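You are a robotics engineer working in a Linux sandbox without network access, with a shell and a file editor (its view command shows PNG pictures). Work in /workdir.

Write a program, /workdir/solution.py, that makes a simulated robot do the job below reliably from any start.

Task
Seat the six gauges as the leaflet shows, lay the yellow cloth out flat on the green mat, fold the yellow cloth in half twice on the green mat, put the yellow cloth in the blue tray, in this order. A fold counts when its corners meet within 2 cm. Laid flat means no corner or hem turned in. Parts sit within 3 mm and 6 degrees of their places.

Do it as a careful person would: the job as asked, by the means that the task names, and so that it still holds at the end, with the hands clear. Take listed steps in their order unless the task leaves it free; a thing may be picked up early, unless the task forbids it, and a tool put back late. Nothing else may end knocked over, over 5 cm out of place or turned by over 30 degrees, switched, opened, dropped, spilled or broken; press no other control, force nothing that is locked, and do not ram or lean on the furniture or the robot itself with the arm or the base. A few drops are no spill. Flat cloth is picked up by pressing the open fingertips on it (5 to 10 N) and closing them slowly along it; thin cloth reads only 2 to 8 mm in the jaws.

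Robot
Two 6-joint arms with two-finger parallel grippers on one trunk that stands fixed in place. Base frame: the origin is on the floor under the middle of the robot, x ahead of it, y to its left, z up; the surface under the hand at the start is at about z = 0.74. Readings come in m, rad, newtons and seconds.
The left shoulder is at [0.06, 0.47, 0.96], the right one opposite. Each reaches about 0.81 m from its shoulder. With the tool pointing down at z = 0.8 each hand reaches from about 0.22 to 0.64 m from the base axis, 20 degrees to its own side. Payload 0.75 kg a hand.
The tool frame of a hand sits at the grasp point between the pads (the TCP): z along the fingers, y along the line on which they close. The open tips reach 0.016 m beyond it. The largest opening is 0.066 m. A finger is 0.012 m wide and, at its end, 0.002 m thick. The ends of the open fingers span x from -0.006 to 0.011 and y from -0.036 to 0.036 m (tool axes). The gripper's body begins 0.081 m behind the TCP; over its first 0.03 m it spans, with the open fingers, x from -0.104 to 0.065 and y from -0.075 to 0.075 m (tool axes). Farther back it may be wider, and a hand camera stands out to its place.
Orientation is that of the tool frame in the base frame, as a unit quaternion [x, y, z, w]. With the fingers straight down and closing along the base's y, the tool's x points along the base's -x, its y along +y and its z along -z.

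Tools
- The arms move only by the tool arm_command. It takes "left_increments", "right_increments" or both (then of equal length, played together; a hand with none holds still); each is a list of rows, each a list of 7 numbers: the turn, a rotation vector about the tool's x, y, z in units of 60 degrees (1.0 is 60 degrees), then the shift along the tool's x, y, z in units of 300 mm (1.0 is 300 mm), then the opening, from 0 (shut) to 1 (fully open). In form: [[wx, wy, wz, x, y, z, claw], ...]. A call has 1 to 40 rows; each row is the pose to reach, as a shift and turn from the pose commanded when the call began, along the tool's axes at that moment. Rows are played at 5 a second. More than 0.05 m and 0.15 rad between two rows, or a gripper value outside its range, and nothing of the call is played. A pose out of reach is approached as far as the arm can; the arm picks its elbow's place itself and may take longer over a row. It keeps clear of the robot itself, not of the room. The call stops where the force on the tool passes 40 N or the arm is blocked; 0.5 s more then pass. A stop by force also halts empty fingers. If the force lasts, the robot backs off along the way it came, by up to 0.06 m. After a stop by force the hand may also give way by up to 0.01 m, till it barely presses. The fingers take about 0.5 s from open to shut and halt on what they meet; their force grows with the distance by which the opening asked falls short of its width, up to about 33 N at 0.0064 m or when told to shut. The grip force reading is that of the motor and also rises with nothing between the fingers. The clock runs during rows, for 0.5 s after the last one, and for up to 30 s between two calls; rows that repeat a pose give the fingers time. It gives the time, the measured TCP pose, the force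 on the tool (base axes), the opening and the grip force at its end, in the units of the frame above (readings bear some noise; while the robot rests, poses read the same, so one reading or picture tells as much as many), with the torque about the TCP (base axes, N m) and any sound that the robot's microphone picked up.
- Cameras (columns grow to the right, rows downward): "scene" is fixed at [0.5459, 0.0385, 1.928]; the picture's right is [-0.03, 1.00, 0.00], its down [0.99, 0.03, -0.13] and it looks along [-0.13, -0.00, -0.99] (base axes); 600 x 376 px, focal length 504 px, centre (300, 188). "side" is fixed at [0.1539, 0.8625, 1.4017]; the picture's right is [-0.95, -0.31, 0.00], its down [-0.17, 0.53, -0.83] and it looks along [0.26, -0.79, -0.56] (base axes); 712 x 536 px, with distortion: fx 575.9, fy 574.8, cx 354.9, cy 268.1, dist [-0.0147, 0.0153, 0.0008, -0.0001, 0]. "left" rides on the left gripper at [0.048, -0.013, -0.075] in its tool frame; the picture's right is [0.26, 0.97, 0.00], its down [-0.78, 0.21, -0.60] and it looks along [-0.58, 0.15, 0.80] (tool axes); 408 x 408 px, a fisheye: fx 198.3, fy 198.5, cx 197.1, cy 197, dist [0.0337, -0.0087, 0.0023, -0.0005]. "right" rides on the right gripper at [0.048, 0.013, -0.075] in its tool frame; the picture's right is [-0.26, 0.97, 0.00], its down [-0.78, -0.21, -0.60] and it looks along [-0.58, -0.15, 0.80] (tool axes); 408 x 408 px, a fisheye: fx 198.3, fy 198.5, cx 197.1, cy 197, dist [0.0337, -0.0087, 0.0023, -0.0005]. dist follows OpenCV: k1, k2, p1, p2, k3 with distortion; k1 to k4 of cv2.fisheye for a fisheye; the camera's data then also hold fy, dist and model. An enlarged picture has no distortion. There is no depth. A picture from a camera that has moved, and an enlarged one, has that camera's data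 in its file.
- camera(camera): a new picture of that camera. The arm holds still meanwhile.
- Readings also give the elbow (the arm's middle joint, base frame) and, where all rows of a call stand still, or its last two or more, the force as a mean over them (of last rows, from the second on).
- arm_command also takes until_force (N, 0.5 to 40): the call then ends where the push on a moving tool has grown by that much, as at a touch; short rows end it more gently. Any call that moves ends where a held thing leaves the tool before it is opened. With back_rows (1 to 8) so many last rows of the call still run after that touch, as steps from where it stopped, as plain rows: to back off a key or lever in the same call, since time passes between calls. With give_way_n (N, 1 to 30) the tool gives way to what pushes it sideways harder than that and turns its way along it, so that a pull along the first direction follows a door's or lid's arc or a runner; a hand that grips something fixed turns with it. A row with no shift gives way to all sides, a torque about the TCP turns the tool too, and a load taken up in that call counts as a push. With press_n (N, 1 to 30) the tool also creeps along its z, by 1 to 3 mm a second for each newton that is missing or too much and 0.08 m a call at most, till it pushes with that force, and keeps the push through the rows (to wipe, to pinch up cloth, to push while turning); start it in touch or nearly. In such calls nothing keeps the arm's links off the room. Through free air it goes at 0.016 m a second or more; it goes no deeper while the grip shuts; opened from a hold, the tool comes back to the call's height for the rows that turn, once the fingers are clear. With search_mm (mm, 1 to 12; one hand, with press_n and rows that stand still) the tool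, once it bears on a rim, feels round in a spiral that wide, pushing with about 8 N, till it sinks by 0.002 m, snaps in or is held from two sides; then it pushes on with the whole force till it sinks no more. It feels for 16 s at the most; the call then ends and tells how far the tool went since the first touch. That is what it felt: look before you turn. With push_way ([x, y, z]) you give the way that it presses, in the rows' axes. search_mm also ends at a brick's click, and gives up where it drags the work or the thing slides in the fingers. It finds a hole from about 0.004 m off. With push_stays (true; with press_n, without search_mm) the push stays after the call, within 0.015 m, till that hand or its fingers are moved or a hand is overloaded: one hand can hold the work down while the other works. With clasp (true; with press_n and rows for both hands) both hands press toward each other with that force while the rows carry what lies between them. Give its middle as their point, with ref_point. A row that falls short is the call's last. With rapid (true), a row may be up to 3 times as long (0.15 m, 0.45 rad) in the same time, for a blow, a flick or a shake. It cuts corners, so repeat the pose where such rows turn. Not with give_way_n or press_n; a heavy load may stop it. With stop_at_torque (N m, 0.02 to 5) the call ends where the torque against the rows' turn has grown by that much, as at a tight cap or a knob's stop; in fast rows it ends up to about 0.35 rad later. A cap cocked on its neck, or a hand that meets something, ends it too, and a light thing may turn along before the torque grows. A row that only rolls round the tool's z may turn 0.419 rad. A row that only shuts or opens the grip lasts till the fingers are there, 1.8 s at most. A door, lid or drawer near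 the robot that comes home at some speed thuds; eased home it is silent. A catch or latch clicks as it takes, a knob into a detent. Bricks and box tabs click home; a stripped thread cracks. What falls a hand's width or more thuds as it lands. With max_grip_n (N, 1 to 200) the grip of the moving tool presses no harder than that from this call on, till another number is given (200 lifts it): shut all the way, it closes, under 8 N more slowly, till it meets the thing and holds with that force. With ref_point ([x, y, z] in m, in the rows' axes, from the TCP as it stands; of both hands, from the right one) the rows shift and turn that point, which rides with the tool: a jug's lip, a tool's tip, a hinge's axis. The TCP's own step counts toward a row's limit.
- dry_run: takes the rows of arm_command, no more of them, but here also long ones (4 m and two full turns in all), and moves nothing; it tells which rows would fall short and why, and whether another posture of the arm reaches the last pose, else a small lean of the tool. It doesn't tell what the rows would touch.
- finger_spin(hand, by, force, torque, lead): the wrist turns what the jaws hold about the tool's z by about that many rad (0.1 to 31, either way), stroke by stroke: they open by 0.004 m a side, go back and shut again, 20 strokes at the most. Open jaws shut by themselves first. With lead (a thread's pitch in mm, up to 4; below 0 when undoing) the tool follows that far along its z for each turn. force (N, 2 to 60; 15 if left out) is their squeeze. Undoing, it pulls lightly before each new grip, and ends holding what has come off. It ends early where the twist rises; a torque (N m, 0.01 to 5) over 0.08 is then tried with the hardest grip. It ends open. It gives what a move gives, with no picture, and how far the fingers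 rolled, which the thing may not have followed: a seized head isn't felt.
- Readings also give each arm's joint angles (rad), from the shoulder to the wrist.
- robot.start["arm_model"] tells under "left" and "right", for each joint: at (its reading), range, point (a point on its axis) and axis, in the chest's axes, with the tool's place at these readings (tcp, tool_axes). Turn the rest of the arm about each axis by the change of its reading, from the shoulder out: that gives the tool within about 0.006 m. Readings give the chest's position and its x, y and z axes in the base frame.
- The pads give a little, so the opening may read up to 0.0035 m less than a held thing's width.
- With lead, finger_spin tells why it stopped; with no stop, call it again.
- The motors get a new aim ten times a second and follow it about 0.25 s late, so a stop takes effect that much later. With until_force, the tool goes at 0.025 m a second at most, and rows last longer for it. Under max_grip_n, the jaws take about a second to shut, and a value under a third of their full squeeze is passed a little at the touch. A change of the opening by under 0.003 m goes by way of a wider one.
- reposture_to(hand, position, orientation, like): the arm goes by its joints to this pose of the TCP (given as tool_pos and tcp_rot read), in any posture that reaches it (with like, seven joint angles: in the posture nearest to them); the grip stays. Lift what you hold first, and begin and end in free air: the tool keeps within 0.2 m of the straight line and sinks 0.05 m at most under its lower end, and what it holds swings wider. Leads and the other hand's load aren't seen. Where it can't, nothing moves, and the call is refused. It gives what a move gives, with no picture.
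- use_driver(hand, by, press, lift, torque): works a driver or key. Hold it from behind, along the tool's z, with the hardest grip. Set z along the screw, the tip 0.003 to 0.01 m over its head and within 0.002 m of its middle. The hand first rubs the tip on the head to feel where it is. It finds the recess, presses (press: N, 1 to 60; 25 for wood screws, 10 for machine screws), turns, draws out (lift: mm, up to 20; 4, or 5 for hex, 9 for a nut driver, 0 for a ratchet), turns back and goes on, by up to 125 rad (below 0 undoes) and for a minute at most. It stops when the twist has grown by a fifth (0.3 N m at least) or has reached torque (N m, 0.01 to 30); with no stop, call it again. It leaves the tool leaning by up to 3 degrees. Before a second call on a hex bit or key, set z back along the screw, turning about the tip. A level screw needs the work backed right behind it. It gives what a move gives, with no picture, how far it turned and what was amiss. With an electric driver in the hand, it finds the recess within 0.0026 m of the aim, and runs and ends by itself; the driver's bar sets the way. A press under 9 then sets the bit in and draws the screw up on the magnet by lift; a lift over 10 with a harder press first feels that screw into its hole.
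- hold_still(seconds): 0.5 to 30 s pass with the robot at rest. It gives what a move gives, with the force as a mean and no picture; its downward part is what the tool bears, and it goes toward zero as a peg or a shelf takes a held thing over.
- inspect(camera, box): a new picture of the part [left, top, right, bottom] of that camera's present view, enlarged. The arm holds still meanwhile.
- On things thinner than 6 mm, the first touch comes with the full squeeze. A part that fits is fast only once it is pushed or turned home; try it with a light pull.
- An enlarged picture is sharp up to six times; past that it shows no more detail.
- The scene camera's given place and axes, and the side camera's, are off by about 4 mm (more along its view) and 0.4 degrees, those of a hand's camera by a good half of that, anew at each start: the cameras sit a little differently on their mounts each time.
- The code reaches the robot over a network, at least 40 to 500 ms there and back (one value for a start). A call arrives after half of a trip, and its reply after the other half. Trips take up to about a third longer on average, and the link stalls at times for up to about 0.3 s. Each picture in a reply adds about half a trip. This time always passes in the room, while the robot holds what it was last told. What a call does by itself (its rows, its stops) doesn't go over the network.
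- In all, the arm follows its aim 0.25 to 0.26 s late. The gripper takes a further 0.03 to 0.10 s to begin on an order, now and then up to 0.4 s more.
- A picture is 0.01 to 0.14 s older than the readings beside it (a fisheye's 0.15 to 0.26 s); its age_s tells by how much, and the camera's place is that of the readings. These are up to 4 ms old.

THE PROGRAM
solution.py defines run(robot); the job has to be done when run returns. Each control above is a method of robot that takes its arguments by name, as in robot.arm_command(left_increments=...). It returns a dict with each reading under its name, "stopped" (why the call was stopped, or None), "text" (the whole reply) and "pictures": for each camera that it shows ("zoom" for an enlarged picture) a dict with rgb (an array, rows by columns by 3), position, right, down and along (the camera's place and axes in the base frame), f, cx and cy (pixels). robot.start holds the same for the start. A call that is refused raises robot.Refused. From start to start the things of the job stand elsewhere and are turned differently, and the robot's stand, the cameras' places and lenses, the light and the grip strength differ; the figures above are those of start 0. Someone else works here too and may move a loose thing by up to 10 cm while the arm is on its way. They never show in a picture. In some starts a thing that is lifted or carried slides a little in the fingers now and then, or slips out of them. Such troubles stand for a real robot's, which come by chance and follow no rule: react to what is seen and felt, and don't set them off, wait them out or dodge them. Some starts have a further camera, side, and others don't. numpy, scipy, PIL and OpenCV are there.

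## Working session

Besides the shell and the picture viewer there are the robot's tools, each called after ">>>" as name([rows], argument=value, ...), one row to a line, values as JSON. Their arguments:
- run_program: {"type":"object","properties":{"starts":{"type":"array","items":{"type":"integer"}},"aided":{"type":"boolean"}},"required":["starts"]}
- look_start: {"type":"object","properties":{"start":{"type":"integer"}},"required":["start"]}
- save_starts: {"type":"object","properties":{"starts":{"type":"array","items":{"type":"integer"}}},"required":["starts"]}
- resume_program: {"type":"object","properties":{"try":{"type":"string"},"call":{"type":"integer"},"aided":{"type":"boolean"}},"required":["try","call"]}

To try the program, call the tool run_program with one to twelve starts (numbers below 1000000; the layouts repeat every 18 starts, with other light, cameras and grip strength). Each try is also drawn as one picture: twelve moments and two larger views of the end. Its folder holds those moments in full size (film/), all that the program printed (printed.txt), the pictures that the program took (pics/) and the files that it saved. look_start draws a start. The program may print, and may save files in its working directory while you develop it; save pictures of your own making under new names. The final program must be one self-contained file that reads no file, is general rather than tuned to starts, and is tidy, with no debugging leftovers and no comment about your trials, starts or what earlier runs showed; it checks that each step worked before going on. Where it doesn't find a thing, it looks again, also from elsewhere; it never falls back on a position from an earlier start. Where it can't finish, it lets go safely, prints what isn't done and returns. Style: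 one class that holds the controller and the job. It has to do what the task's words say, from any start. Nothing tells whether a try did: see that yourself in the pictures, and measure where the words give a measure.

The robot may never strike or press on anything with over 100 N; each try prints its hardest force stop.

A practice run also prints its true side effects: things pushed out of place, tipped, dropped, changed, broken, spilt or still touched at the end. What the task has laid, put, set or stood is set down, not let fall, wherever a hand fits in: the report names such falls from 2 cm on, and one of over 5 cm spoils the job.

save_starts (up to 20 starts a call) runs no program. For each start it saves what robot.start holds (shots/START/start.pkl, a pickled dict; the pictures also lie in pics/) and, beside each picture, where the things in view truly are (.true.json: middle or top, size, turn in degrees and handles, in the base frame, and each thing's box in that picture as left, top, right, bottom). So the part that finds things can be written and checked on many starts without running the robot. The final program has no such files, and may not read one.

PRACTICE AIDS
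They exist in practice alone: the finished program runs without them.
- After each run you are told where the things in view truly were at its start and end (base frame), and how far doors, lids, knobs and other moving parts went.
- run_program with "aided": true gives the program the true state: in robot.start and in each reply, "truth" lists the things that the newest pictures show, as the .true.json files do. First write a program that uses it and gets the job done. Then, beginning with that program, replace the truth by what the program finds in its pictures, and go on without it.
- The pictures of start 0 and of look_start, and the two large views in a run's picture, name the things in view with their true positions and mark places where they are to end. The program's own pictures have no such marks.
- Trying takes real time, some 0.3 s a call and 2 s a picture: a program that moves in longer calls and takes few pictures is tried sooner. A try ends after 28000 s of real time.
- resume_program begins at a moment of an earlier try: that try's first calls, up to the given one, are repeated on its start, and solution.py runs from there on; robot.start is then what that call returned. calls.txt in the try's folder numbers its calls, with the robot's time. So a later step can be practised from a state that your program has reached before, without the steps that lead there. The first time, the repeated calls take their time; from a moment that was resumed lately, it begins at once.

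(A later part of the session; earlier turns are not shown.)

View /workdir/tmp/sides0.png

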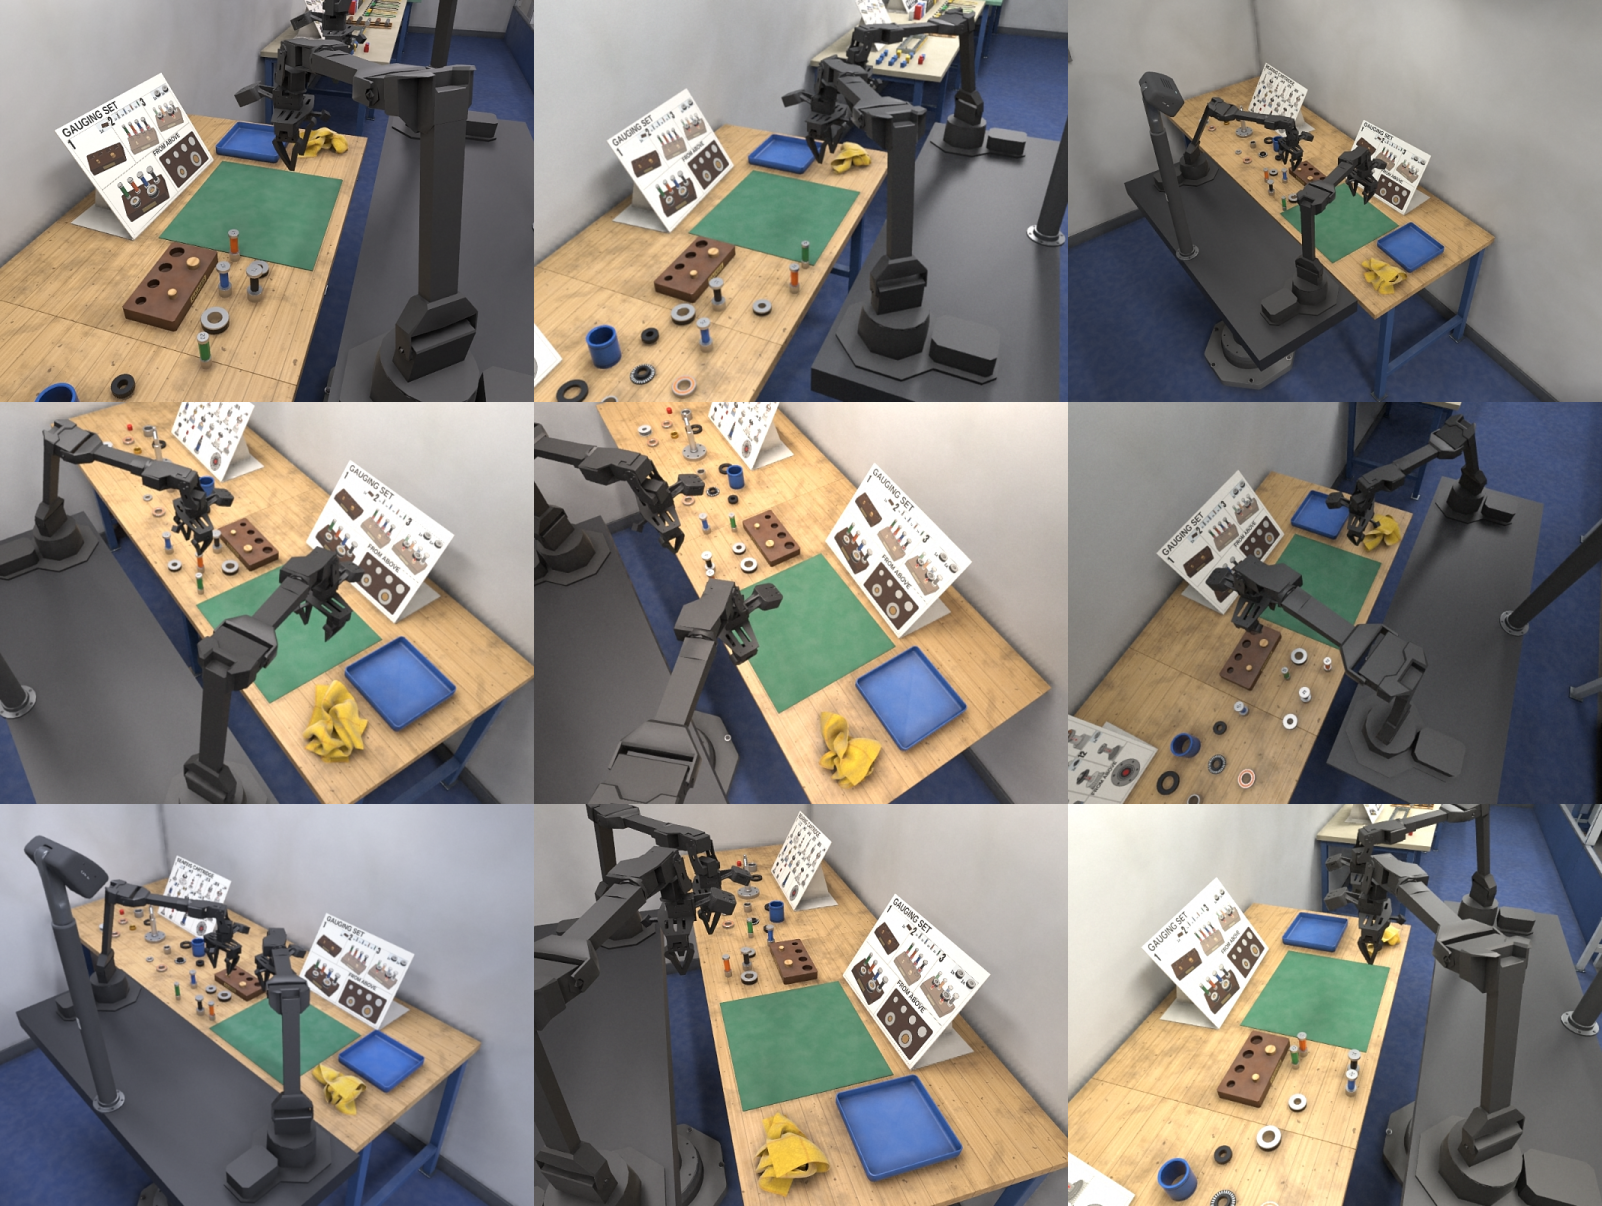

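>>> run_program(starts=[0], aided=true)

```text
start 0: the program ran to its end; ended at 5 s after 10 calls; force stops 0; side effects: none; picture: runs/002_start0/film.png
truly, at the start (base frame, m): green plug gauge middle [0.396, 0.455, 0.778], turned 117.0 degrees; orange plug gauge middle [0.449, 0.182, 0.778], turned -88.0 degrees; blue plug gauge middle [0.429, 0.287, 0.778], turned 132.0 degrees; black plug gauge middle [0.367, 0.279, 0.778], turned -102.0 degrees; small ring gauge middle [0.382, 0.208, 0.748], turned -111.0 degrees; large ring gauge middle [0.416, 0.368, 0.75], turned -20.0 degrees; yellow cloth middle [0.371, -0.418, 0.763], its own corners [[0.286, -0.414, 0.754], [0.326, -0.487, 0.742], [0.335, -0.472, 0.775], [0.435, -0.321, 0.741]], 20% lying open; green mat top [0.461, -0.03, 0.743], turned 90.0 degrees; cloth tray top [0.586, -0.365, 0.744], turned -90.0 degrees; gauge stand middle [0.536, 0.305, 0.762], turned -90.0 degrees
truly, at the end (base frame, m): green plug gauge middle [0.396, 0.455, 0.778], turned 117.0 degrees; orange plug gauge middle [0.449, 0.182, 0.778], turned -88.0 degrees; blue plug gauge middle [0.429, 0.287, 0.778], turned 132.0 degrees; black plug gauge middle [0.367, 0.279, 0.778], turned -102.0 degrees; small ring gauge middle [0.382, 0.208, 0.748], turned -111.0 degrees; large ring gauge middle [0.416, 0.368, 0.75], turned -20.0 degrees; yellow cloth middle [0.371, -0.418, 0.763], its own corners [[0.286, -0.414, 0.754], [0.326, -0.487, 0.742], [0.335, -0.472, 0.775], [0.435, -0.321, 0.741]], 20% lying open; green mat top [0.461, -0.03, 0.743], turned 90.0 degrees; cloth tray top [0.586, -0.365, 0.744], turned -90.0 degrees; gauge stand middle [0.536, 0.305, 0.762], turned -90.0 degrees
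tcp_rot': [0.0, 1.0, -0.003, -0.003], 'right_ft_force': [-1.9, -1.0, -0.9], 'right_mean force': [-1.36, -1.18, -1.4], 'right_torque': [-0.02, -0.14, -0.04], 'right_gripper_width': 0.066, 'right_finger_force': 0.1, 'right_joint angles': [0.873, 0.108, 0.0, 1.395, 0.0, 1.648, 0.873], 'right_elbow': [0.1189, -0.3999, 1.2518], 'chest position': [-0.0001, 0.0001, 0.9601], 'chest axes': [[1.0, 0.0, 0.0], [0.0, 1.0, 0.0], [0.0, 0.0, 1.0]], 'truth': [{'name': 'green plug gauge', 'centre': [0.396, 0.455, 0.778], 'size': [0.02, 0.02, 0.076], 'yaw': 117.0, 'tilt': 0, 'foot_top_z': [0.74, 0.816]}, {'name': 'orange plug gauge', 'centre': [0.449, 0.182, 0.778], 'size': [0.024, 0.024, 0.076], 'yaw': -88.0, 'tilt': 0, 'foot_top_z': [0.74, 0.816]}, {'name': 'blue plug gauge', 'centre': [0.429, 0.287, 0.778], 'size': [0.028, 0.028, 0.076], 'yaw': 132.0, 'tilt': 0, 'foot_top_z': [0.74, 0.816]}, {'name': 'black plug gauge', 'centre': [0.367, 0.279, 0.778], 'size': [0.032, 0.032, 0.076], 'yaw': -102.0, 'tilt': 0, 'foot_top_z': [0.74, 0.816]}, {'name': 'small ring gauge', 'centre': [0.382, 0.208, 0.748], 'size': [0.043, 0.043, 0.016], 'yaw': -111.0, 'tilt': 0, 'foot_top_z': [0.74, 0.756]}, {'name': 'large ring gauge', 'centre': [0.416, 0.368, 0.75], 'size': [0.053, 0.053, 0.02], 'yaw': -20.0, 'tilt': 0, 'foot_top_z': [0.74, 0.76]}, {'name': 'yellow cloth', 'centre': [0.371, -0.418, 0.763], 'corners': [[0.286, -0.414, 0.754], [0.326, -0.487, 0.742], [0.44, -0.466, 0.757], [0.435, -0.321, 0.741]], 'top_z': 0.803, 'own_corners': [[0.286, -0.414, 0.754], [0.326, -0.487, 0.742], [0.335, -0.472, 0.775], [0.435, -0.321, 0.741]], 'lies_open': 0.2}, {'name': 'green mat', 'top': [0.461, -0.03, 0.743], 'size': [0.4, 0.38], 'yaw': 90.0}, {'name': 'cloth tray', 'top': [0.586, -0.365, 0.744], 'size': [0.202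, 0.202], 'yaw': -90.0}, {'name': 'gauge stand', 'centre': [0.536, 0.305, 0.762], 'size': [0.208, 0.112, 0.044], 'yaw': -90.0, 'tilt': 0, 'foot_top_z': [0.74, 0.784]}], 'pictures': {}}
taken ['stopped', 'text', 'taken', 'truth', 'pictures']
['Refused', '__class__', '__delattr__', '__dict__', '__dir__', '__doc__', '__eq__', '__firstlineno__', '__format__', '__ge__', '__getattr__', '__getattribute__', '__getstate__', '__gt__', '__hash__', '__init__', '__init_subclass__', '__le__', '__lt__', '__module__', '__ne__', '__new__', '__reduce__', '__reduce_ex__', '__repr__', '__setattr__', '__sizeof__', '__static_attributes__', '__str__', '__subclasshook__', '__weakref__', '_answer', '_n', 'start']
```

```bash
cd /workdir; ls -R runs; cut -c1-1500 runs/002_start0/printed.txt; cat runs/002_start0/calls.txt
```

```text
runs:
002_start0

runs/002_start0:
calls.txt
film
film.png
pics
printed.txt
solution.py

runs/002_start0/film:
00_0s.png
01_0s.png
02_0s.png
03_5s.png
04_5s.png
05_5s.png
06_5s.png
07_5s.png
08_5s.png
09_5s.png
10_5s.png
11_5s.png

runs/002_start0/pics:
000_left.json
000_left.png
000_right.json
000_right.png
000_scene.json
000_scene.png
000_side.json
000_side.png
001_zoom.json
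001_zoom.png
002_zoom.json
002_zoom.png
003_zoom.json
003_zoom.png
004_zoom.json
004_zoom.png
005_zoom.json
005_zoom.png
006_zoom.json
006_zoom.png
010_left.json
010_left.png
/workdir/runs/002_start0 3.13.15 (main, Aug  5 2026, 12:25:43) [GCC 15.3.0]
2.23 times; it has an f, cx and cy of its own
{'position': array([0.1539, 0.8625, 1.4017]), 'right': array([-0.9511, -0.309 ,  0.    ]), 'down': array([-0.1736,  0.5343, -0.8273]), 'along': array([ 0.2556, -0.7868, -0.5618]), 'f': 1286.1, 'cx': 747.7, 'cy': 400.2, 'age_s': 0.027} (539, 712, 3) 1.0407183170318604
{'position': array([0.5459, 0.0385, 1.928 ]), 'right': array([-0.0277,  0.9996,  0.    ]), 'down': array([ 0.9914,  0.0275, -0.1281]), 'along': array([-0.128 , -0.0035, -0.9918]), 'f': 1458.4, 'cx': -76.0, 'cy': 81.0, 'age_s': 0.03} (376, 600, 3)
{'position': array([0.5459, 0.0385, 1.928 ]), 'right': array([-0.0277,  0.9996,  0.    ]), 'down': array([ 0.9914,  0.0275, -0.1281]), 'along': array([-0.128 , -0.0035, -0.9918]), 'f': 1723.6, 'cx': 932.4, 'cy': 232.4, 'age_s': 0.022} (376, 600, 3)
{'position': array([0.2829, 0.1166, 1.0744]), 'right': array([-0.2539,  0.9672,  0.014 ]), 'down': array([0.7824, 0.1968, 0.5909]), 'along': array([ 0.5687,  0.161 , -0.8066]), 'f': 332.4, 'cx': 30.3, 'cy': 234.6, 'age_s': 0.231} (408, 408, 3)
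{'position': array([0.5459, 0.0385, 1.928 ]), 'right': array([-0.0277,  0.9996,  0.    ]), 'down': array([ 0.9914,  0.0275, -0.1281]), 'along': array([-0.128 , -0.0035, -0.9918]), 'f': 504.2, 'cx': 300.0, 'cy': 188.0, 'age_s': 0.018} (376, 600, 3)
time_s: 3.3
left_tool_pos: [0.3284, 0.1311, 1.0092]
left_tcp_rot: [0.001, 1.0, 0.01, -0.008]
left_ft_force: [-6.2, 7.4, -7.7]
left_torque: [-0.21, -0.32, 0.0]
left_gripper_width: 0.066
left_finger_force: 0.0
left_joint angles: [0.901, 0.272, 0.0, 1.379, 0.002, 1.515, 0.899]
left_elbow: [0.1461, 0.3621, 1.2328]
right_tool_pos: [0.3102, -0.1716, 1.0723]
right_tcp_rot: [0.0, 1.0, -0.003, -0.003]
right_ft_force: [-1.2, -2.4, -0.9]
right_torque: [-0.05, -0.11, -0.03]
right_gripper_width: 0.066
right_finger_force: 0.1
right_joint angles: [0.873, 0.108, 0.0, 1.395, 0.0, 1.648, 0.873]
right_elbow: [0.1189, -0.3999, 1.2518]
left joints allow a turn about the tool's z of: [3.84, -2.094]
chest position: [-0.0001, 0.0001, 0.9601]
chest axes: [[1.0, 0.0, 0.0], [0.0, 1.0, 0.0], [0.0, 0.0, 1.0]] ['stopped', 'text', 'time_s', 'left_tool_pos', 'left_tcp_rot', 'left_ft_force', 'left_torque', 'left_gripper_width', 'left_finger_force', 'left_joint angles', 'left_elbow', 'right_tool_pos', 'right_tcp_rot', 'right_ft_force', 'right_torque', 'right_gripper_width', 'right_finger_force', 'right_joint angles', 'right_elbow', "left joints allow a turn about the tool's z of", 'chest position', 'chest axes', 'truth', 'pictures'] [] 0.7882511615753174
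{'stopped': None, 'text': 'left hand would fall short: row 1 (row 1: the arm is stretched; short by 0.289 m and 0.0 rad; no clear posture reaches the last pose from here)', 'left hand would fall short': 'row 1 (row 1: the arm is stretched; short by 0.289 m and 0.0 rad; no clear posture reaches the last pose from here)', 'truth': [{'name': 'green plug gauge', 'centre': [0.396, 0.455, 0.778], 'size': [0.02, 0.02, 0.076], 'yaw': 117.0, 'tilt': 0, 'foot_top_z': [0.74, 0.816]}, {'name': 'orange plug gauge', 'centre': [0.449, 0.182, 0.778], 'size': [0.024, 0.024, 0.076], 'yaw': -88.0, 'tilt': 0, 'foot_top_z': [0.74, 0.816]}, {'name': 'blue plug gauge', 'centre': [0.429, 0.287, 0.778], 'size': [0.028, 0.028, 0.076], 'yaw': 132.0, 'tilt': 0, 'foot_top_z': [0.74, 0.816]}, {'name': 'black plug gauge', 'centre': [0.367, 0.279, 0.778], 'size': [0.032, 0.032, 0.076], 'yaw': -102.0, 'tilt': 0, 'foot_top_z': [0.74, 0.816]}, {'name': 'small ring gauge', 'centre': [0.382, 0.208, 0.748], 'size': [0.043, 0.043, 0.016], 'yaw': -111.0, 'tilt': 0, 'foot_top_z': [0.74, 0.756]}, {'name': 'large ring gauge', 'centre': [0.416, 0.368, 0.75], 'size': [0.053, 0.053, 0.02], 'yaw': -20.0, 'tilt': 0, 'foot_top_z': [0.74, 0.76]}, {'name': 'yellow cloth', 'centre': [0.371, -0.418, 0.763], 'corners': [[0.286, -0.414, 0.754], [0.326, -0.487, 0.742], [0.44, -0.466, 0.757], [0.435, -0.321, 0.741]], 'top_z': 0.803, 'own_corners': [[0.286, -0.414, 0.754], [0.326, -0.487, 0.742], [0.335, -0.472, 0.775], [0.435, -0.3
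{'stopped': None, 'text': 'time_s: 4.9\nleft_tool_pos: [0.3285, 0.1309, 1.0097]\nleft_tcp_rot: [0.001, 1.0, 0.009, -0.008]\nleft_ft_force: [-4.8, 5.8, -7.3]\nleft_mean force: [-5.31, 6.11, -6.86]\nleft_torque: [-0.22, -0.27, -0.03]\nleft_gripper_width: 0.066\nleft_finger_force: 0.1\nleft_joint angles: [0.901, 0.272, 0.0, 1.377, 0.002, 1.517, 0.899]\nleft_elbow: [0.1461, 0.3621, 1.2328]\nright_tool_pos: [0.3102, -0.1717, 1.0723]\nright_tcp_rot: [0.0, 1.0, -0.003, -0.003]\nright_ft_force: [-1.9, -1.0, -0.9]\nright_mean force: [-1.36, -1.18, -1.4]\nright_torque: [-0.02, -0.14, -0.04]\nright_gripper_width: 0.066\nright_finger_force: 0.1\nright_joint angles: [0.873, 0.108, 0.0, 1.395, 0.0, 1.648, 0.873]\nright_elbow: [0.1189, -0.3999, 1.2518]\nchest position: [-0.0001, 0.0001, 0.9601]\nchest axes: [[1.0, 0.0, 0.0], [0.0, 1.0, 0.0], [0.0, 0.0, 1.0]]', 'time_s': 4.9, 'left_tool_pos': [0.3285, 0.1309, 1.0097], 'left_tcp_rot': [0.001, 1.0, 0.009, -0.008], 'left_ft_force': [-4.8, 5.8, -7.3], 'left_mean force': [-5.31, 6.11, -6.86], 'left_torque': [-0.22, -0.27, -0.03], 'left_gripper_width': 0.066, 'left_finger_force': 0.1, 'left_joint angles': [0.901, 0.272, 0.0, 1.377, 0.002, 1.517, 0.899], 'left_elbow': [0.1461, 0.3621, 1.2328], 'right_tool_pos': [0.3102, -0.1717, 1.0723], 'right_tcp_rot': [0.0, 1.0, -0.003, -0.003], 'right_ft_force': [-1.9, -1.0, -0.9], 'right_mean force': [-1.36, -1.18, -1.4], 'right_torque': [-0.02, -0.14, -0.04], 'right_gripper_width': 0.066, 'right_finger_force'
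taken ['stopped', 'text', 'taken', 'truth', 'pictures']
['Refused', '__class__', '__delattr__', '__dict__', '__dir__', '__doc__', '__eq__', '__firstlineno__', '__format__', '__ge__', '__getattr__', '__getattribute__', '__getstate__', '__gt__', '__hash__', '__init__', '__init_subclass__', '__le__', '__lt__', '__module__', '__ne__', '__new__', '__reduce__', '__reduce_ex__', '__repr__', '__setattr__', '__sizeof__', '__static_attributes__', '__str__', '__subclasshook__', '__weakref__', '_answer', '_n', 'start']
1 0.2 s inspect
2 0.5 s inspect
3 0.9 s inspect
4 1.3 s inspect
5 1.7 s inspect
6 2.0 s inspect
7 3.3 s arm_command
8 3.6 s dry_run
9 4.9 s hold_still
10 5.2 s camera
```

View /workdir/runs/002_start0/pics/001_zoom.png

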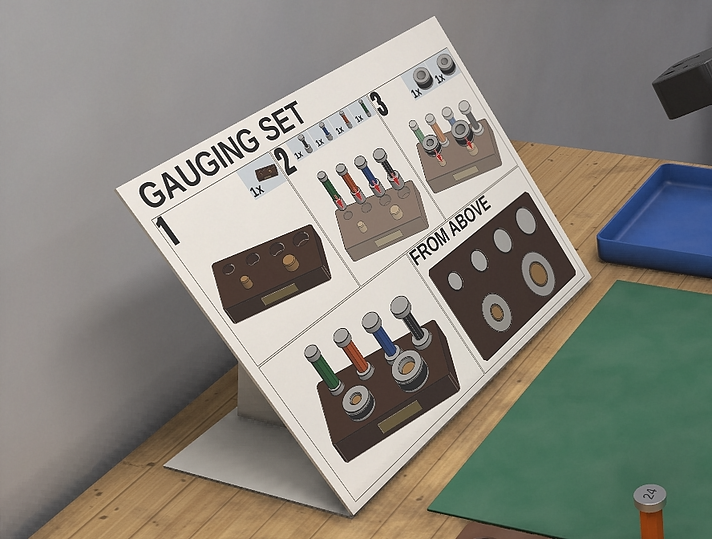

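View /workdir/runs/002_start0/pics/002_zoom.png

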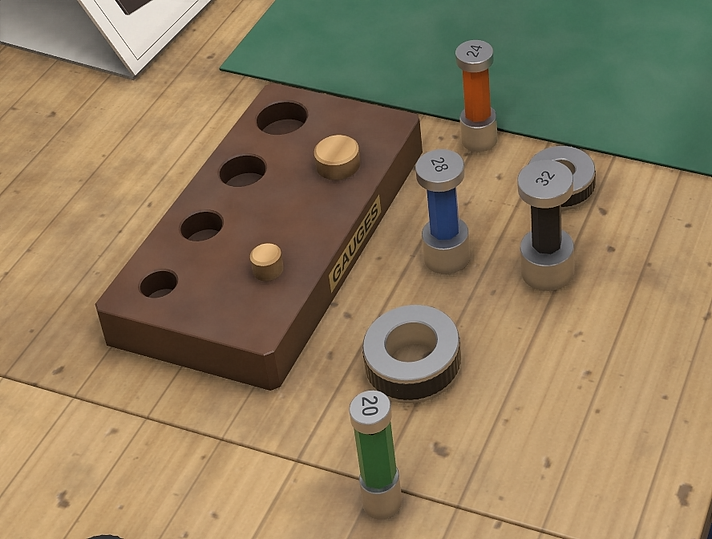

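View /workdir/runs/002_start0/pics/003_zoom.png

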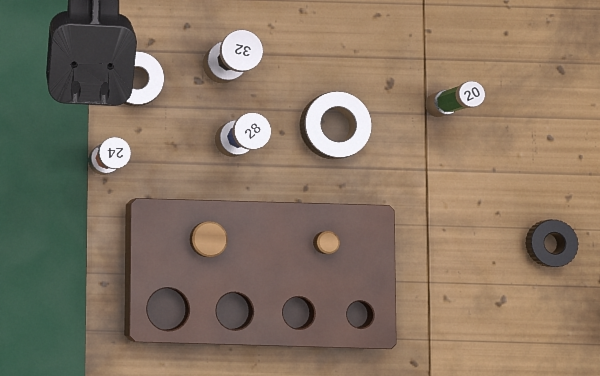

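View /workdir/runs/002_start0/pics/004_zoom.png

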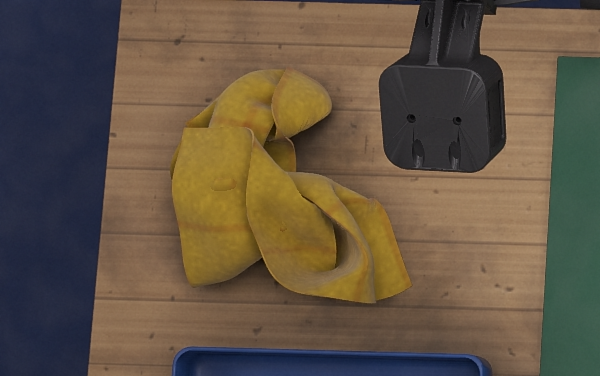

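View /workdir/runs/002_start0/pics/005_zoom.png

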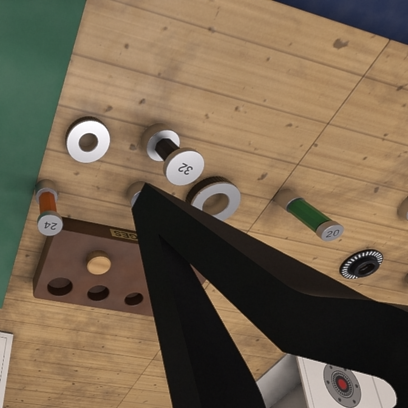

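View /workdir/runs/002_start0/film.png

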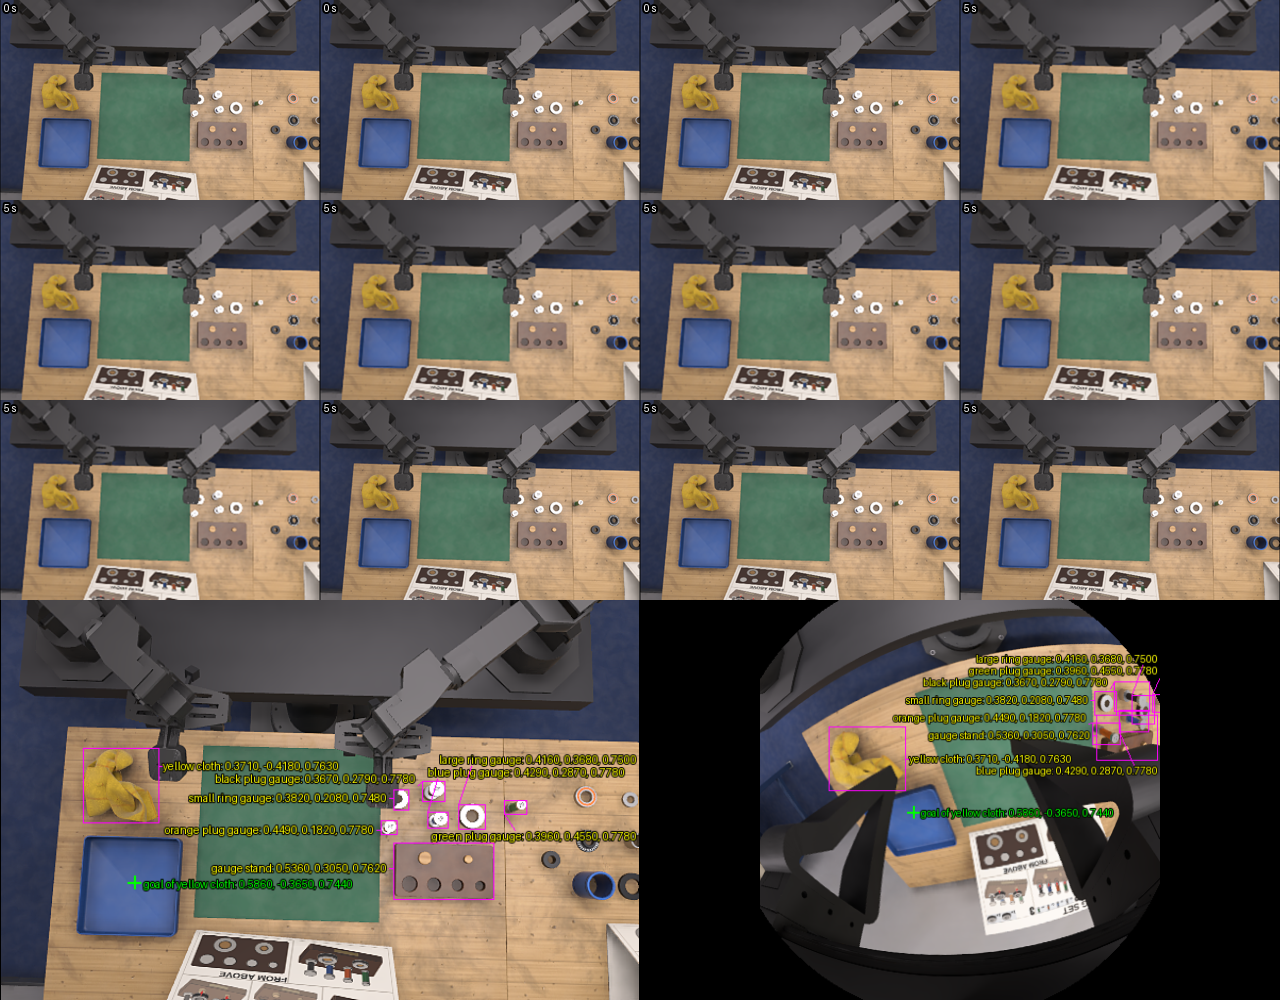

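```bash
cd /workdir; cat > lib.py <<'EOF'
"""development helpers"""
import numpy as np, time, pickle, cv2
from scipy.spatial.transform import Rotation as Rot
np.set_printoptions(precision=4, suppress=True, linewidth=200)
DOWN=np.diag([-1.,1.,-1.])
def rv(v): return Rot.from_rotvec(v).as_matrix()
def logR(R): return Rot.from_matrix(R).as_rotvec()
def down(yaw=0.,pitch=0.,roll=0.):
    """yaw about z; pitch>0: fingers lean to point forward (+x before the yaw)"""
    return rv([0,0,np.radians(yaw)])@rv([0,-np.radians(pitch),0])@rv([np.radians(roll),0,0])@DOWN
def project(pic,P):
    P=np.asarray(P,float); R=np.array([pic['right'],pic['down'],pic['along']])
    c=(P-np.array(pic['position']))@R.T
    fy=pic.get('fy',pic['f'])
    if pic.get('model')=='fisheye':
        r=np.hypot(c[...,0],c[...,1])+1e-12; th=np.arctan2(r,c[...,2]); k=pic['dist']; t2=th*th
        d=th*(1+t2*(k[0]+t2*(k[1]+t2*(k[2]+t2*k[3]))))/r
        x,y=c[...,0]*d,c[...,1]*d
    else:
        x,y=c[...,0]/c[...,2],c[...,1]/c[...,2]
        if pic.get('model')=='radial':
            k1,k2,p1,p2,k3=pic['dist']; r2=x*x+y*y; d=1+r2*(k1+r2*(k2+r2*k3))
            x,y=x*d+2*p1*x*y+p2*(r2+2*x*x),y*d+p1*(r2+2*y*y)+2*p2*x*y
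    return np.stack([pic['f']*x+pic['cx'],fy*y+pic['cy']],-1)
class Dev:
    def __init__(s,robot):
        s.r=robot; s.last=robot.start; s.log=[]; s.t0=time.time()
        s.cmd={h:s.pose(h) for h in ('left','right')}; s.claw={h:1.0 if s.last[h+'_gripper_width']>0.06 else 0. for h in s.cmd}
        s.pics=dict(robot.start.get('pictures',{})); s.truth=robot.start.get('truth'); s.n=0
    def pose(s,h):
        return np.array(s.last[h+'_tool_pos']),Rot.from_quat(s.last[h+'_tcp_rot']).as_matrix()
    def note(s,r,what=''):
        s.n+=1
        if 'left_tool_pos' in r: s.last=r
        if 'truth' in r: s.truth=r['truth']
        s.log.append(dict(n=s.n,what=what,cmd=dict(s.cmd),r={k:v for k,v in r.items() if k!='pictures'}))
        return r
    def save(s): pickle.dump(s.log,open('log.pkl','wb'))
    def thing(s,name):
        for t in s.truth or []:
            if t['name']==name: return t
    def cam(s,c):
        r=s.note(s.r.camera(camera=c),'cam '+c); s.pics[c]=r['pictures'][c]; return s.pics[c]
    def zoom(s,c,box):
        return s.note(s.r.inspect(camera=c,box=[float(b) for b in box]),'zoom '+c)['pictures']['zoom']
    def zoom_at(s,c,pts):
        uv=project(s.pics[c],pts); h,w=s.pics[c]['rgb'].shape[:2]
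        lo=np.clip(uv.min(0),0,[w-20,h-20]); hi=np.clip(uv.max(0),lo+20,[w,h])
        return s.zoom(c,[*lo,*hi])
    def look(s,c,x,y,r,z0=0.74,z1=0.74):
        return s.zoom_at(c,[[x+a*r,y+b*r,z] for a in(-1,1) for b in(-1,1) for z in(z0,z1)])
    def play(s,paths,**kw):
        """paths: hand -> list of (p,R,claw)"""
        n=len(next(iter(paths.values())))
        for i in range(0,n,40):
            args={}
            for h,path in paths.items():
                p0,R0=s.cmd[h]
                args[h+'_increments']=[[*(logR(R0.T@R)/(np.pi/3)).tolist(),*(R0.T@(p-p0)/0.3).tolist(),float(c)] for p,R,c in path[i:i+40]]
            r=s.r.arm_command(**args,**kw)
            for h,path in paths.items():
                p,R,c=path[i:i+40][-1]; s.cmd[h]=(np.array(p),R); s.claw[h]=c
            s.note(r,'move '+str(kw))
            extra=[l for l in r['text'].split('\n') if not any(l.startswith(k) for k in('time_s','left_','right_','chest','left joints','right joints'))]
            if r['stopped'] or extra: print('   !',r['stopped'],extra)
            if r['stopped'] or 'press_n' in kw:
                for h in paths: s.cmd[h]=s.pose(h)
                if r['stopped']: break
        return r
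    def go(s,left=None,right=None,step=0.04,turn=0.13,hold=0,**kw):
        """each: dict(p=,R=,c=) or list of them (waypoints)"""
        g={h:(t if isinstance(t,list) else [t]) for h,t in(('left',left),('right',right)) if t is not None}
        paths={h:[] for h in g}; cur={h:(*s.cmd[h],s.claw[h]) for h in g}
        for k in range(len(next(iter(g.values())))):
            tg={h:(np.array(g[h][k].get('p',cur[h][0]),float)+g[h][k].get('d',0.),g[h][k].get('R',cur[h][1]),g[h][k].get('c',cur[h][2])) for h in g}
            n=max(max(np.linalg.norm(tg[h][0]-cur[h][0])/step,np.linalg.norm(logR(cur[h][1].T@tg[h][1]))/turn,g[h][k].get('n',1)) for h in g)
            n=int(np.ceil(n-1e-9))
            for h in g:
                (p0,R0,c0),(p1,R1,c1)=cur[h],tg[h]; w=logR(R0.T@R1)
                paths[h]+=[(p0+(p1-p0)*i/n,R0@rv(w*i/n),c0+(c1-c0)*i/n) for i in range(1,n+1)]
            cur=tg
        for h in g: paths[h]+=[paths[h][-1]]*hold
        return s.play(paths,**kw)
    def say(s,msg,hands=('left','right')):
        o=f"[{s.n} t={s.last['time_s']} w={time.time()-s.t0:.0f}] {msg}"
        for h in hands:
            p,R=s.pose(h)
            o+=f" | {h[0]} p={p} e={np.round((p-s.cmd[h][0])*1000,1)} F={s.last[h+'_ft_force']} w={s.last[h+'_gripper_width']} g={s.last[h+'_finger_force']}"
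        print(o,flush=True)
    def cloth(s):
        c=s.thing('yellow cloth')
        if c: print('    cloth',c['own_corners'],'open',c.get('lies_open'),'top',c.get('top_z'),{k:v for k,v in c.items() if k not in('own_corners','lies_open','top_z','name','corners')})
        return c
EOF
cat > sheet.py <<'EOF'
import sys,glob,cv2,numpy as np,os
def sheet(files,out,cols=4,w=400):
    ims=[]
    for f in files:
        im=cv2.imread(f); s=w/im.shape[1]; im=cv2.resize(im,None,fx=s,fy=s,interpolation=cv2.INTER_AREA)[:,:w]
        cv2.putText(im,os.path.basename(f)[:-4],(3,14),0,0.5,(255,0,255),1,cv2.LINE_AA); ims.append(im)
    rows=[]
    for i in range(0,len(ims),cols):
        r=ims[i:i+cols]; h=max(x.shape[0] for x in r); row=np.zeros((h,w*cols,3),np.uint8)
        for j,x in enumerate(r): row[:x.shape[0],j*w:j*w+x.shape[1]]=x
        rows.append(row)
    cv2.imwrite(out,np.vstack(rows))
if __name__=='__main__':
    cols,w=int(sys.argv[1]),int(sys.argv[2])
    sheet(sys.argv[3:],'/workdir/tmp/sheet.png',cols,w)
EOF
cat > solution.py <<'EOF'
import sys; sys.path.insert(0,'/workdir')
from lib import *
def run(robot):
    d=Dev(robot); c=d.cloth(); m=np.array(d.thing('green mat')['top'])
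    d.go(left=dict(p=[0.16,0.22,1.08],R=down(-45)),right=dict(p=[*c['centre'][:2],0.95],R=down(0)))
    d.say('above'); d.cam('right')
    k=np.array(c['own_corners'][3])
    d.go(right=dict(p=[k[0]-0.012,k[1]-0.02,0.80],c=0.7)); d.say('near'); d.cam('right')
    d.go(right=dict(d=[0,0,-0.035]),step=0.01); d.say('nearer'); d.cam('right')
    d.go(right=dict(n=8),press_n=7); d.say('pressed'); d.cam('right')
    d.go(right=dict(c=0,n=10),hold=3,press_n=7); d.say('shut'); d.cam('right')
    d.go(right=dict(d=[0,0,0.08]),step=0.02); d.say('lift'); d.cam('right')
    d.go(right=[dict(d=[0,0,0.3]),dict(p=[m[0],m[1],1.23])]); d.say('hang'); d.cam('right'); d.cam('side'); d.cloth()
    d.look('scene',m[0],m[1],0.15,0.8,1.1)
    d.go(right=[dict(p=[m[0],m[1]+0.15,1.16]),dict(p=[m[0],m[1]+0.05,1.0]),dict(p=[m[0],m[1]-0.1,0.85]),dict(p=[m[0],m[1]-0.22,0.77])]); d.say('laid'); d.cam('side'); d.cloth()
    d.go(right=dict(c=1),hold=2); d.go(right=[dict(d=[0,0,0.15]),dict(p=[0.25,-0.3,1.08]),dict(p=[0.16,-0.22,1.08],R=down(45))]); d.say('parked')
    d.look('scene',m[0],m[1],0.22); d.cloth(); d.cam('scene'); d.say('end')
    d.save()
EOF
```

```text
(no output)
```

>>> run_program(starts=[0], aided=true)

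```text
start 0: the program ran to its end; ended at 31 s after 22 calls; force stops 0; side effects: none; picture: runs/003_start0/film.png
truly, at the start (base frame, m): green plug gauge middle [0.396, 0.455, 0.778], turned 117.0 degrees; orange plug gauge middle [0.449, 0.182, 0.778], turned -88.0 degrees; blue plug gauge middle [0.429, 0.287, 0.778], turned 132.0 degrees; black plug gauge middle [0.367, 0.279, 0.778], turned -102.0 degrees; small ring gauge middle [0.382, 0.208, 0.748], turned -111.0 degrees; large ring gauge middle [0.416, 0.368, 0.75], turned -20.0 degrees; yellow cloth middle [0.371, -0.418, 0.763], its own corners [[0.286, -0.414, 0.754], [0.326, -0.487, 0.742], [0.335, -0.472, 0.775], [0.435, -0.321, 0.741]], 20% lying open; green mat top [0.461, -0.03, 0.743], turned 90.0 degrees; cloth tray top [0.586, -0.365, 0.744], turned -90.0 degrees; gauge stand middle [0.536, 0.305, 0.762], turned -90.0 degrees
truly, at the end (base frame, m): green plug gauge middle [0.396, 0.455, 0.778], turned 117.0 degrees; orange plug gauge middle [0.449, 0.182, 0.778], turned -88.0 degrees; blue plug gauge middle [0.429, 0.287, 0.778], turned 132.0 degrees; black plug gauge middle [0.367, 0.279, 0.778], turned -102.0 degrees; small ring gauge middle [0.382, 0.208, 0.748], turned -111.0 degrees; large ring gauge middle [0.416, 0.368, 0.75], turned -20.0 degrees; yellow cloth middle [0.429, -0.191, 0.764], its own corners [[0.336, -0.204, 0.744], [0.404, -0.124, 0.744], [0.533, -0.162, 0.744], [0.488, -0.192, 0.764]], 22% lying open; green mat top [0.461, -0.03, 0.743], turned 90.0 degrees; cloth tray top [0.586, -0.365, 0.744], turned -90.0 degrees; blue tray middle [0.586, -0.365, 0.755], turned -90.0 degrees
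0.046 g=0.1
[5 t=6.4 w=6] nearer | l p=[0.1623 0.2187 1.0781] e=[ 2.3 -1.3 -1.9] F=[4.7, -8.4, 1.8] w=0.066 g=0.1 | r p=[ 0.4258 -0.3376  0.7701] e=[2.8 3.4 5.1] F=[0.1, -1.4, 6.5] w=0.046 g=0.0
[7 t=9.2 w=15] pressed | l p=[0.162  0.2191 1.078 ] e=[ 2.  -0.9 -2. ] F=[4.0, -7.7, 2.1] w=0.066 g=0.1 | r p=[ 0.4274 -0.3368  0.7579] e=[0. 0. 0.] F=[-2.7, -3.1, 15.2] w=0.046 g=0.1
[9 t=18.6 w=39] shut | l p=[0.1614 0.2198 1.0781] e=[ 1.4 -0.2 -1.9] F=[3.4, -5.8, 0.8] w=0.066 g=0.1 | r p=[ 0.4287 -0.3372  0.7571] e=[0. 0. 0.] F=[-2.2, -2.7, 12.6] w=0.0045 g=8.1
[11 t=20.5 w=44] lift | l p=[0.1613 0.2199 1.0782] e=[ 1.3 -0.1 -1.8] F=[1.8, -5.0, 0.2] w=0.066 g=0.1 | r p=[ 0.4193 -0.3389  0.816 ] e=[ -9.4  -1.7 -21.1] F=[-2.4, -1.4, -11.3] w=0.0036 g=5.2
   ! None ['right hand out of reach, approached as far as the arm can: row 12 (row 12: joint 5 at its end (1 is at the shoulder); short by 0.031 m and 0.0 rad)']
[13 t=24.1 w=54] hang | l p=[0.1612 0.22   1.0783] e=[ 1.2  0.  -1.7] F=[2.1, -4.5, -0.3] w=0.066 g=0.1 | r p=[ 0.4407 -0.2278  1.1616] e=[ -20.3 -197.8  -68.4] F=[-19.8, -13.4, -18.7] w=0.0033 g=4.5
    cloth [[0.354, -0.224, 0.915], [0.41, -0.168, 0.843], [0.499, -0.185, 0.981], [0.451, -0.212, 1.143]] open 0.14 top 1.178 {'centre': [0.427, -0.223, 1.017]}
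   ! None ['right hand out of reach, approached as far as the arm can: row 2 (row 2: joint 5 at its end (1 is at the shoulder); short by 0.022 m and 0.0 rad)']
[17 t=26.5 w=61] laid | l p=[0.1611 0.2201 1.0784] e=[ 1.1  0.1 -1.6] F=[2.0, -4.1, 0.7] w=0.066 g=0.1 | r p=[ 0.4385 -0.1885  1.1409] e=[-22.5  61.5 370.9] F=[-9.2, -8.7, -6.2] w=0.0033 g=4.1
    cloth [[0.362, -0.201, 0.893], [0.417, -0.139, 0.821], [0.512, -0.171, 0.957], [0.45, -0.172, 1.122]] open 0.14 top 1.157 {'centre': [0.429, -0.192, 0.997]}
   ! None ['right hand out of reach, approached as far as the arm can: row 1 (row 1: joint 5 at its end (1 is at the shoulder); short by 0.037 m and 0.0 rad)']
[20 t=29.7 w=68] parked | l p=[0.161  0.2202 1.0786] e=[ 1.   0.2 -1.4] F=[1.0, -3.5, -0.1] w=0.066 g=0.2 | r p=[ 0.4434 -0.1852  1.1267] e=[283.4  34.8  46.7] F=[5.5, 3.8, -1.7] w=0.0658 g=0.1
    cloth [[0.336, -0.204, 0.744], [0.404, -0.124, 0.744], [0.533, -0.162, 0.744], [0.488, -0.192, 0.764]] open 0.22 top 0.804 {'centre': [0.429, -0.191, 0.764]}
[22 t=29.7 w=70] end | l p=[0.161  0.2202 1.0786] e=[ 1.   0.2 -1.4] F=[1.0, -3.5, -0.1] w=0.066 g=0.2 | r p=[ 0.4434 -0.1852  1.1267] e=[283.4  34.8  46.7] F=[5.5, 3.8, -1.7] w=0.0658 g=0.1
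```

```bash
cd /workdir; head -5 runs/003_start0/printed.txt; ls runs/003_start0/pics/*.png; python3 sheet.py 4 400 $(ls runs/003_start0/pics/*.png | tail -n +5)
```

```text
    cloth [[0.286, -0.414, 0.754], [0.326, -0.487, 0.742], [0.335, -0.472, 0.775], [0.435, -0.321, 0.741]] open 0.2 top 0.803 {'centre': [0.371, -0.418, 0.763]}
[1 t=2.3 w=1] above | l p=[0.1637 0.2178 1.0787] e=[ 3.7 -2.2 -1.3] F=[5.0, -10.2, 4.8] w=0.066 g=0.0 | r p=[ 0.371  -0.4132  0.9551] e=[0.  4.8 5.1] F=[4.0, 1.5, 6.9] w=0.066 g=0.0
[3 t=4.4 w=3] near | l p=[0.1625 0.2184 1.0783] e=[ 2.5 -1.6 -1.7] F=[5.0, -9.7, 4.1] w=0.066 g=0.0 | r p=[ 0.421  -0.341   0.8041] e=[-2.   0.   4.1] F=[-12.6, -4.7, 3.3] w=0.046 g=0.1
[5 t=6.4 w=6] nearer | l p=[0.1623 0.2187 1.0781] e=[ 2.3 -1.3 -1.9] F=[4.7, -8.4, 1.8] w=0.066 g=0.1 | r p=[ 0.4258 -0.3376  0.7701] e=[2.8 3.4 5.1] F=[0.1, -1.4, 6.5] w=0.046 g=0.0
[7 t=9.2 w=15] pressed | l p=[0.162  0.2191 1.078 ] e=[ 2.  -0.9 -2. ] F=[4.0, -7.7, 2.1] w=0.066 g=0.1 | r p=[ 0.4274 -0.3368  0.7579] e=[0. 0. 0.] F=[-2.7, -3.1, 15.2] w=0.046 g=0.1
runs/003_start0/pics/000_left.png
runs/003_start0/pics/000_right.png
runs/003_start0/pics/000_scene.png
runs/003_start0/pics/000_side.png
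runs/003_start0/pics/002_right.png
runs/003_start0/pics/004_right.png
runs/003_start0/pics/007_right.png
runs/003_start0/pics/009_right.png
runs/003_start0/pics/012_right.png
runs/003_start0/pics/014_right.png
runs/003_start0/pics/017_right.png
runs/003_start0/pics/018_side.png
runs/003_start0/pics/019_zoom.png
runs/003_start0/pics/021_side.png
runs/003_start0/pics/025_zoom.png
runs/003_start0/pics/026_scene.png
```

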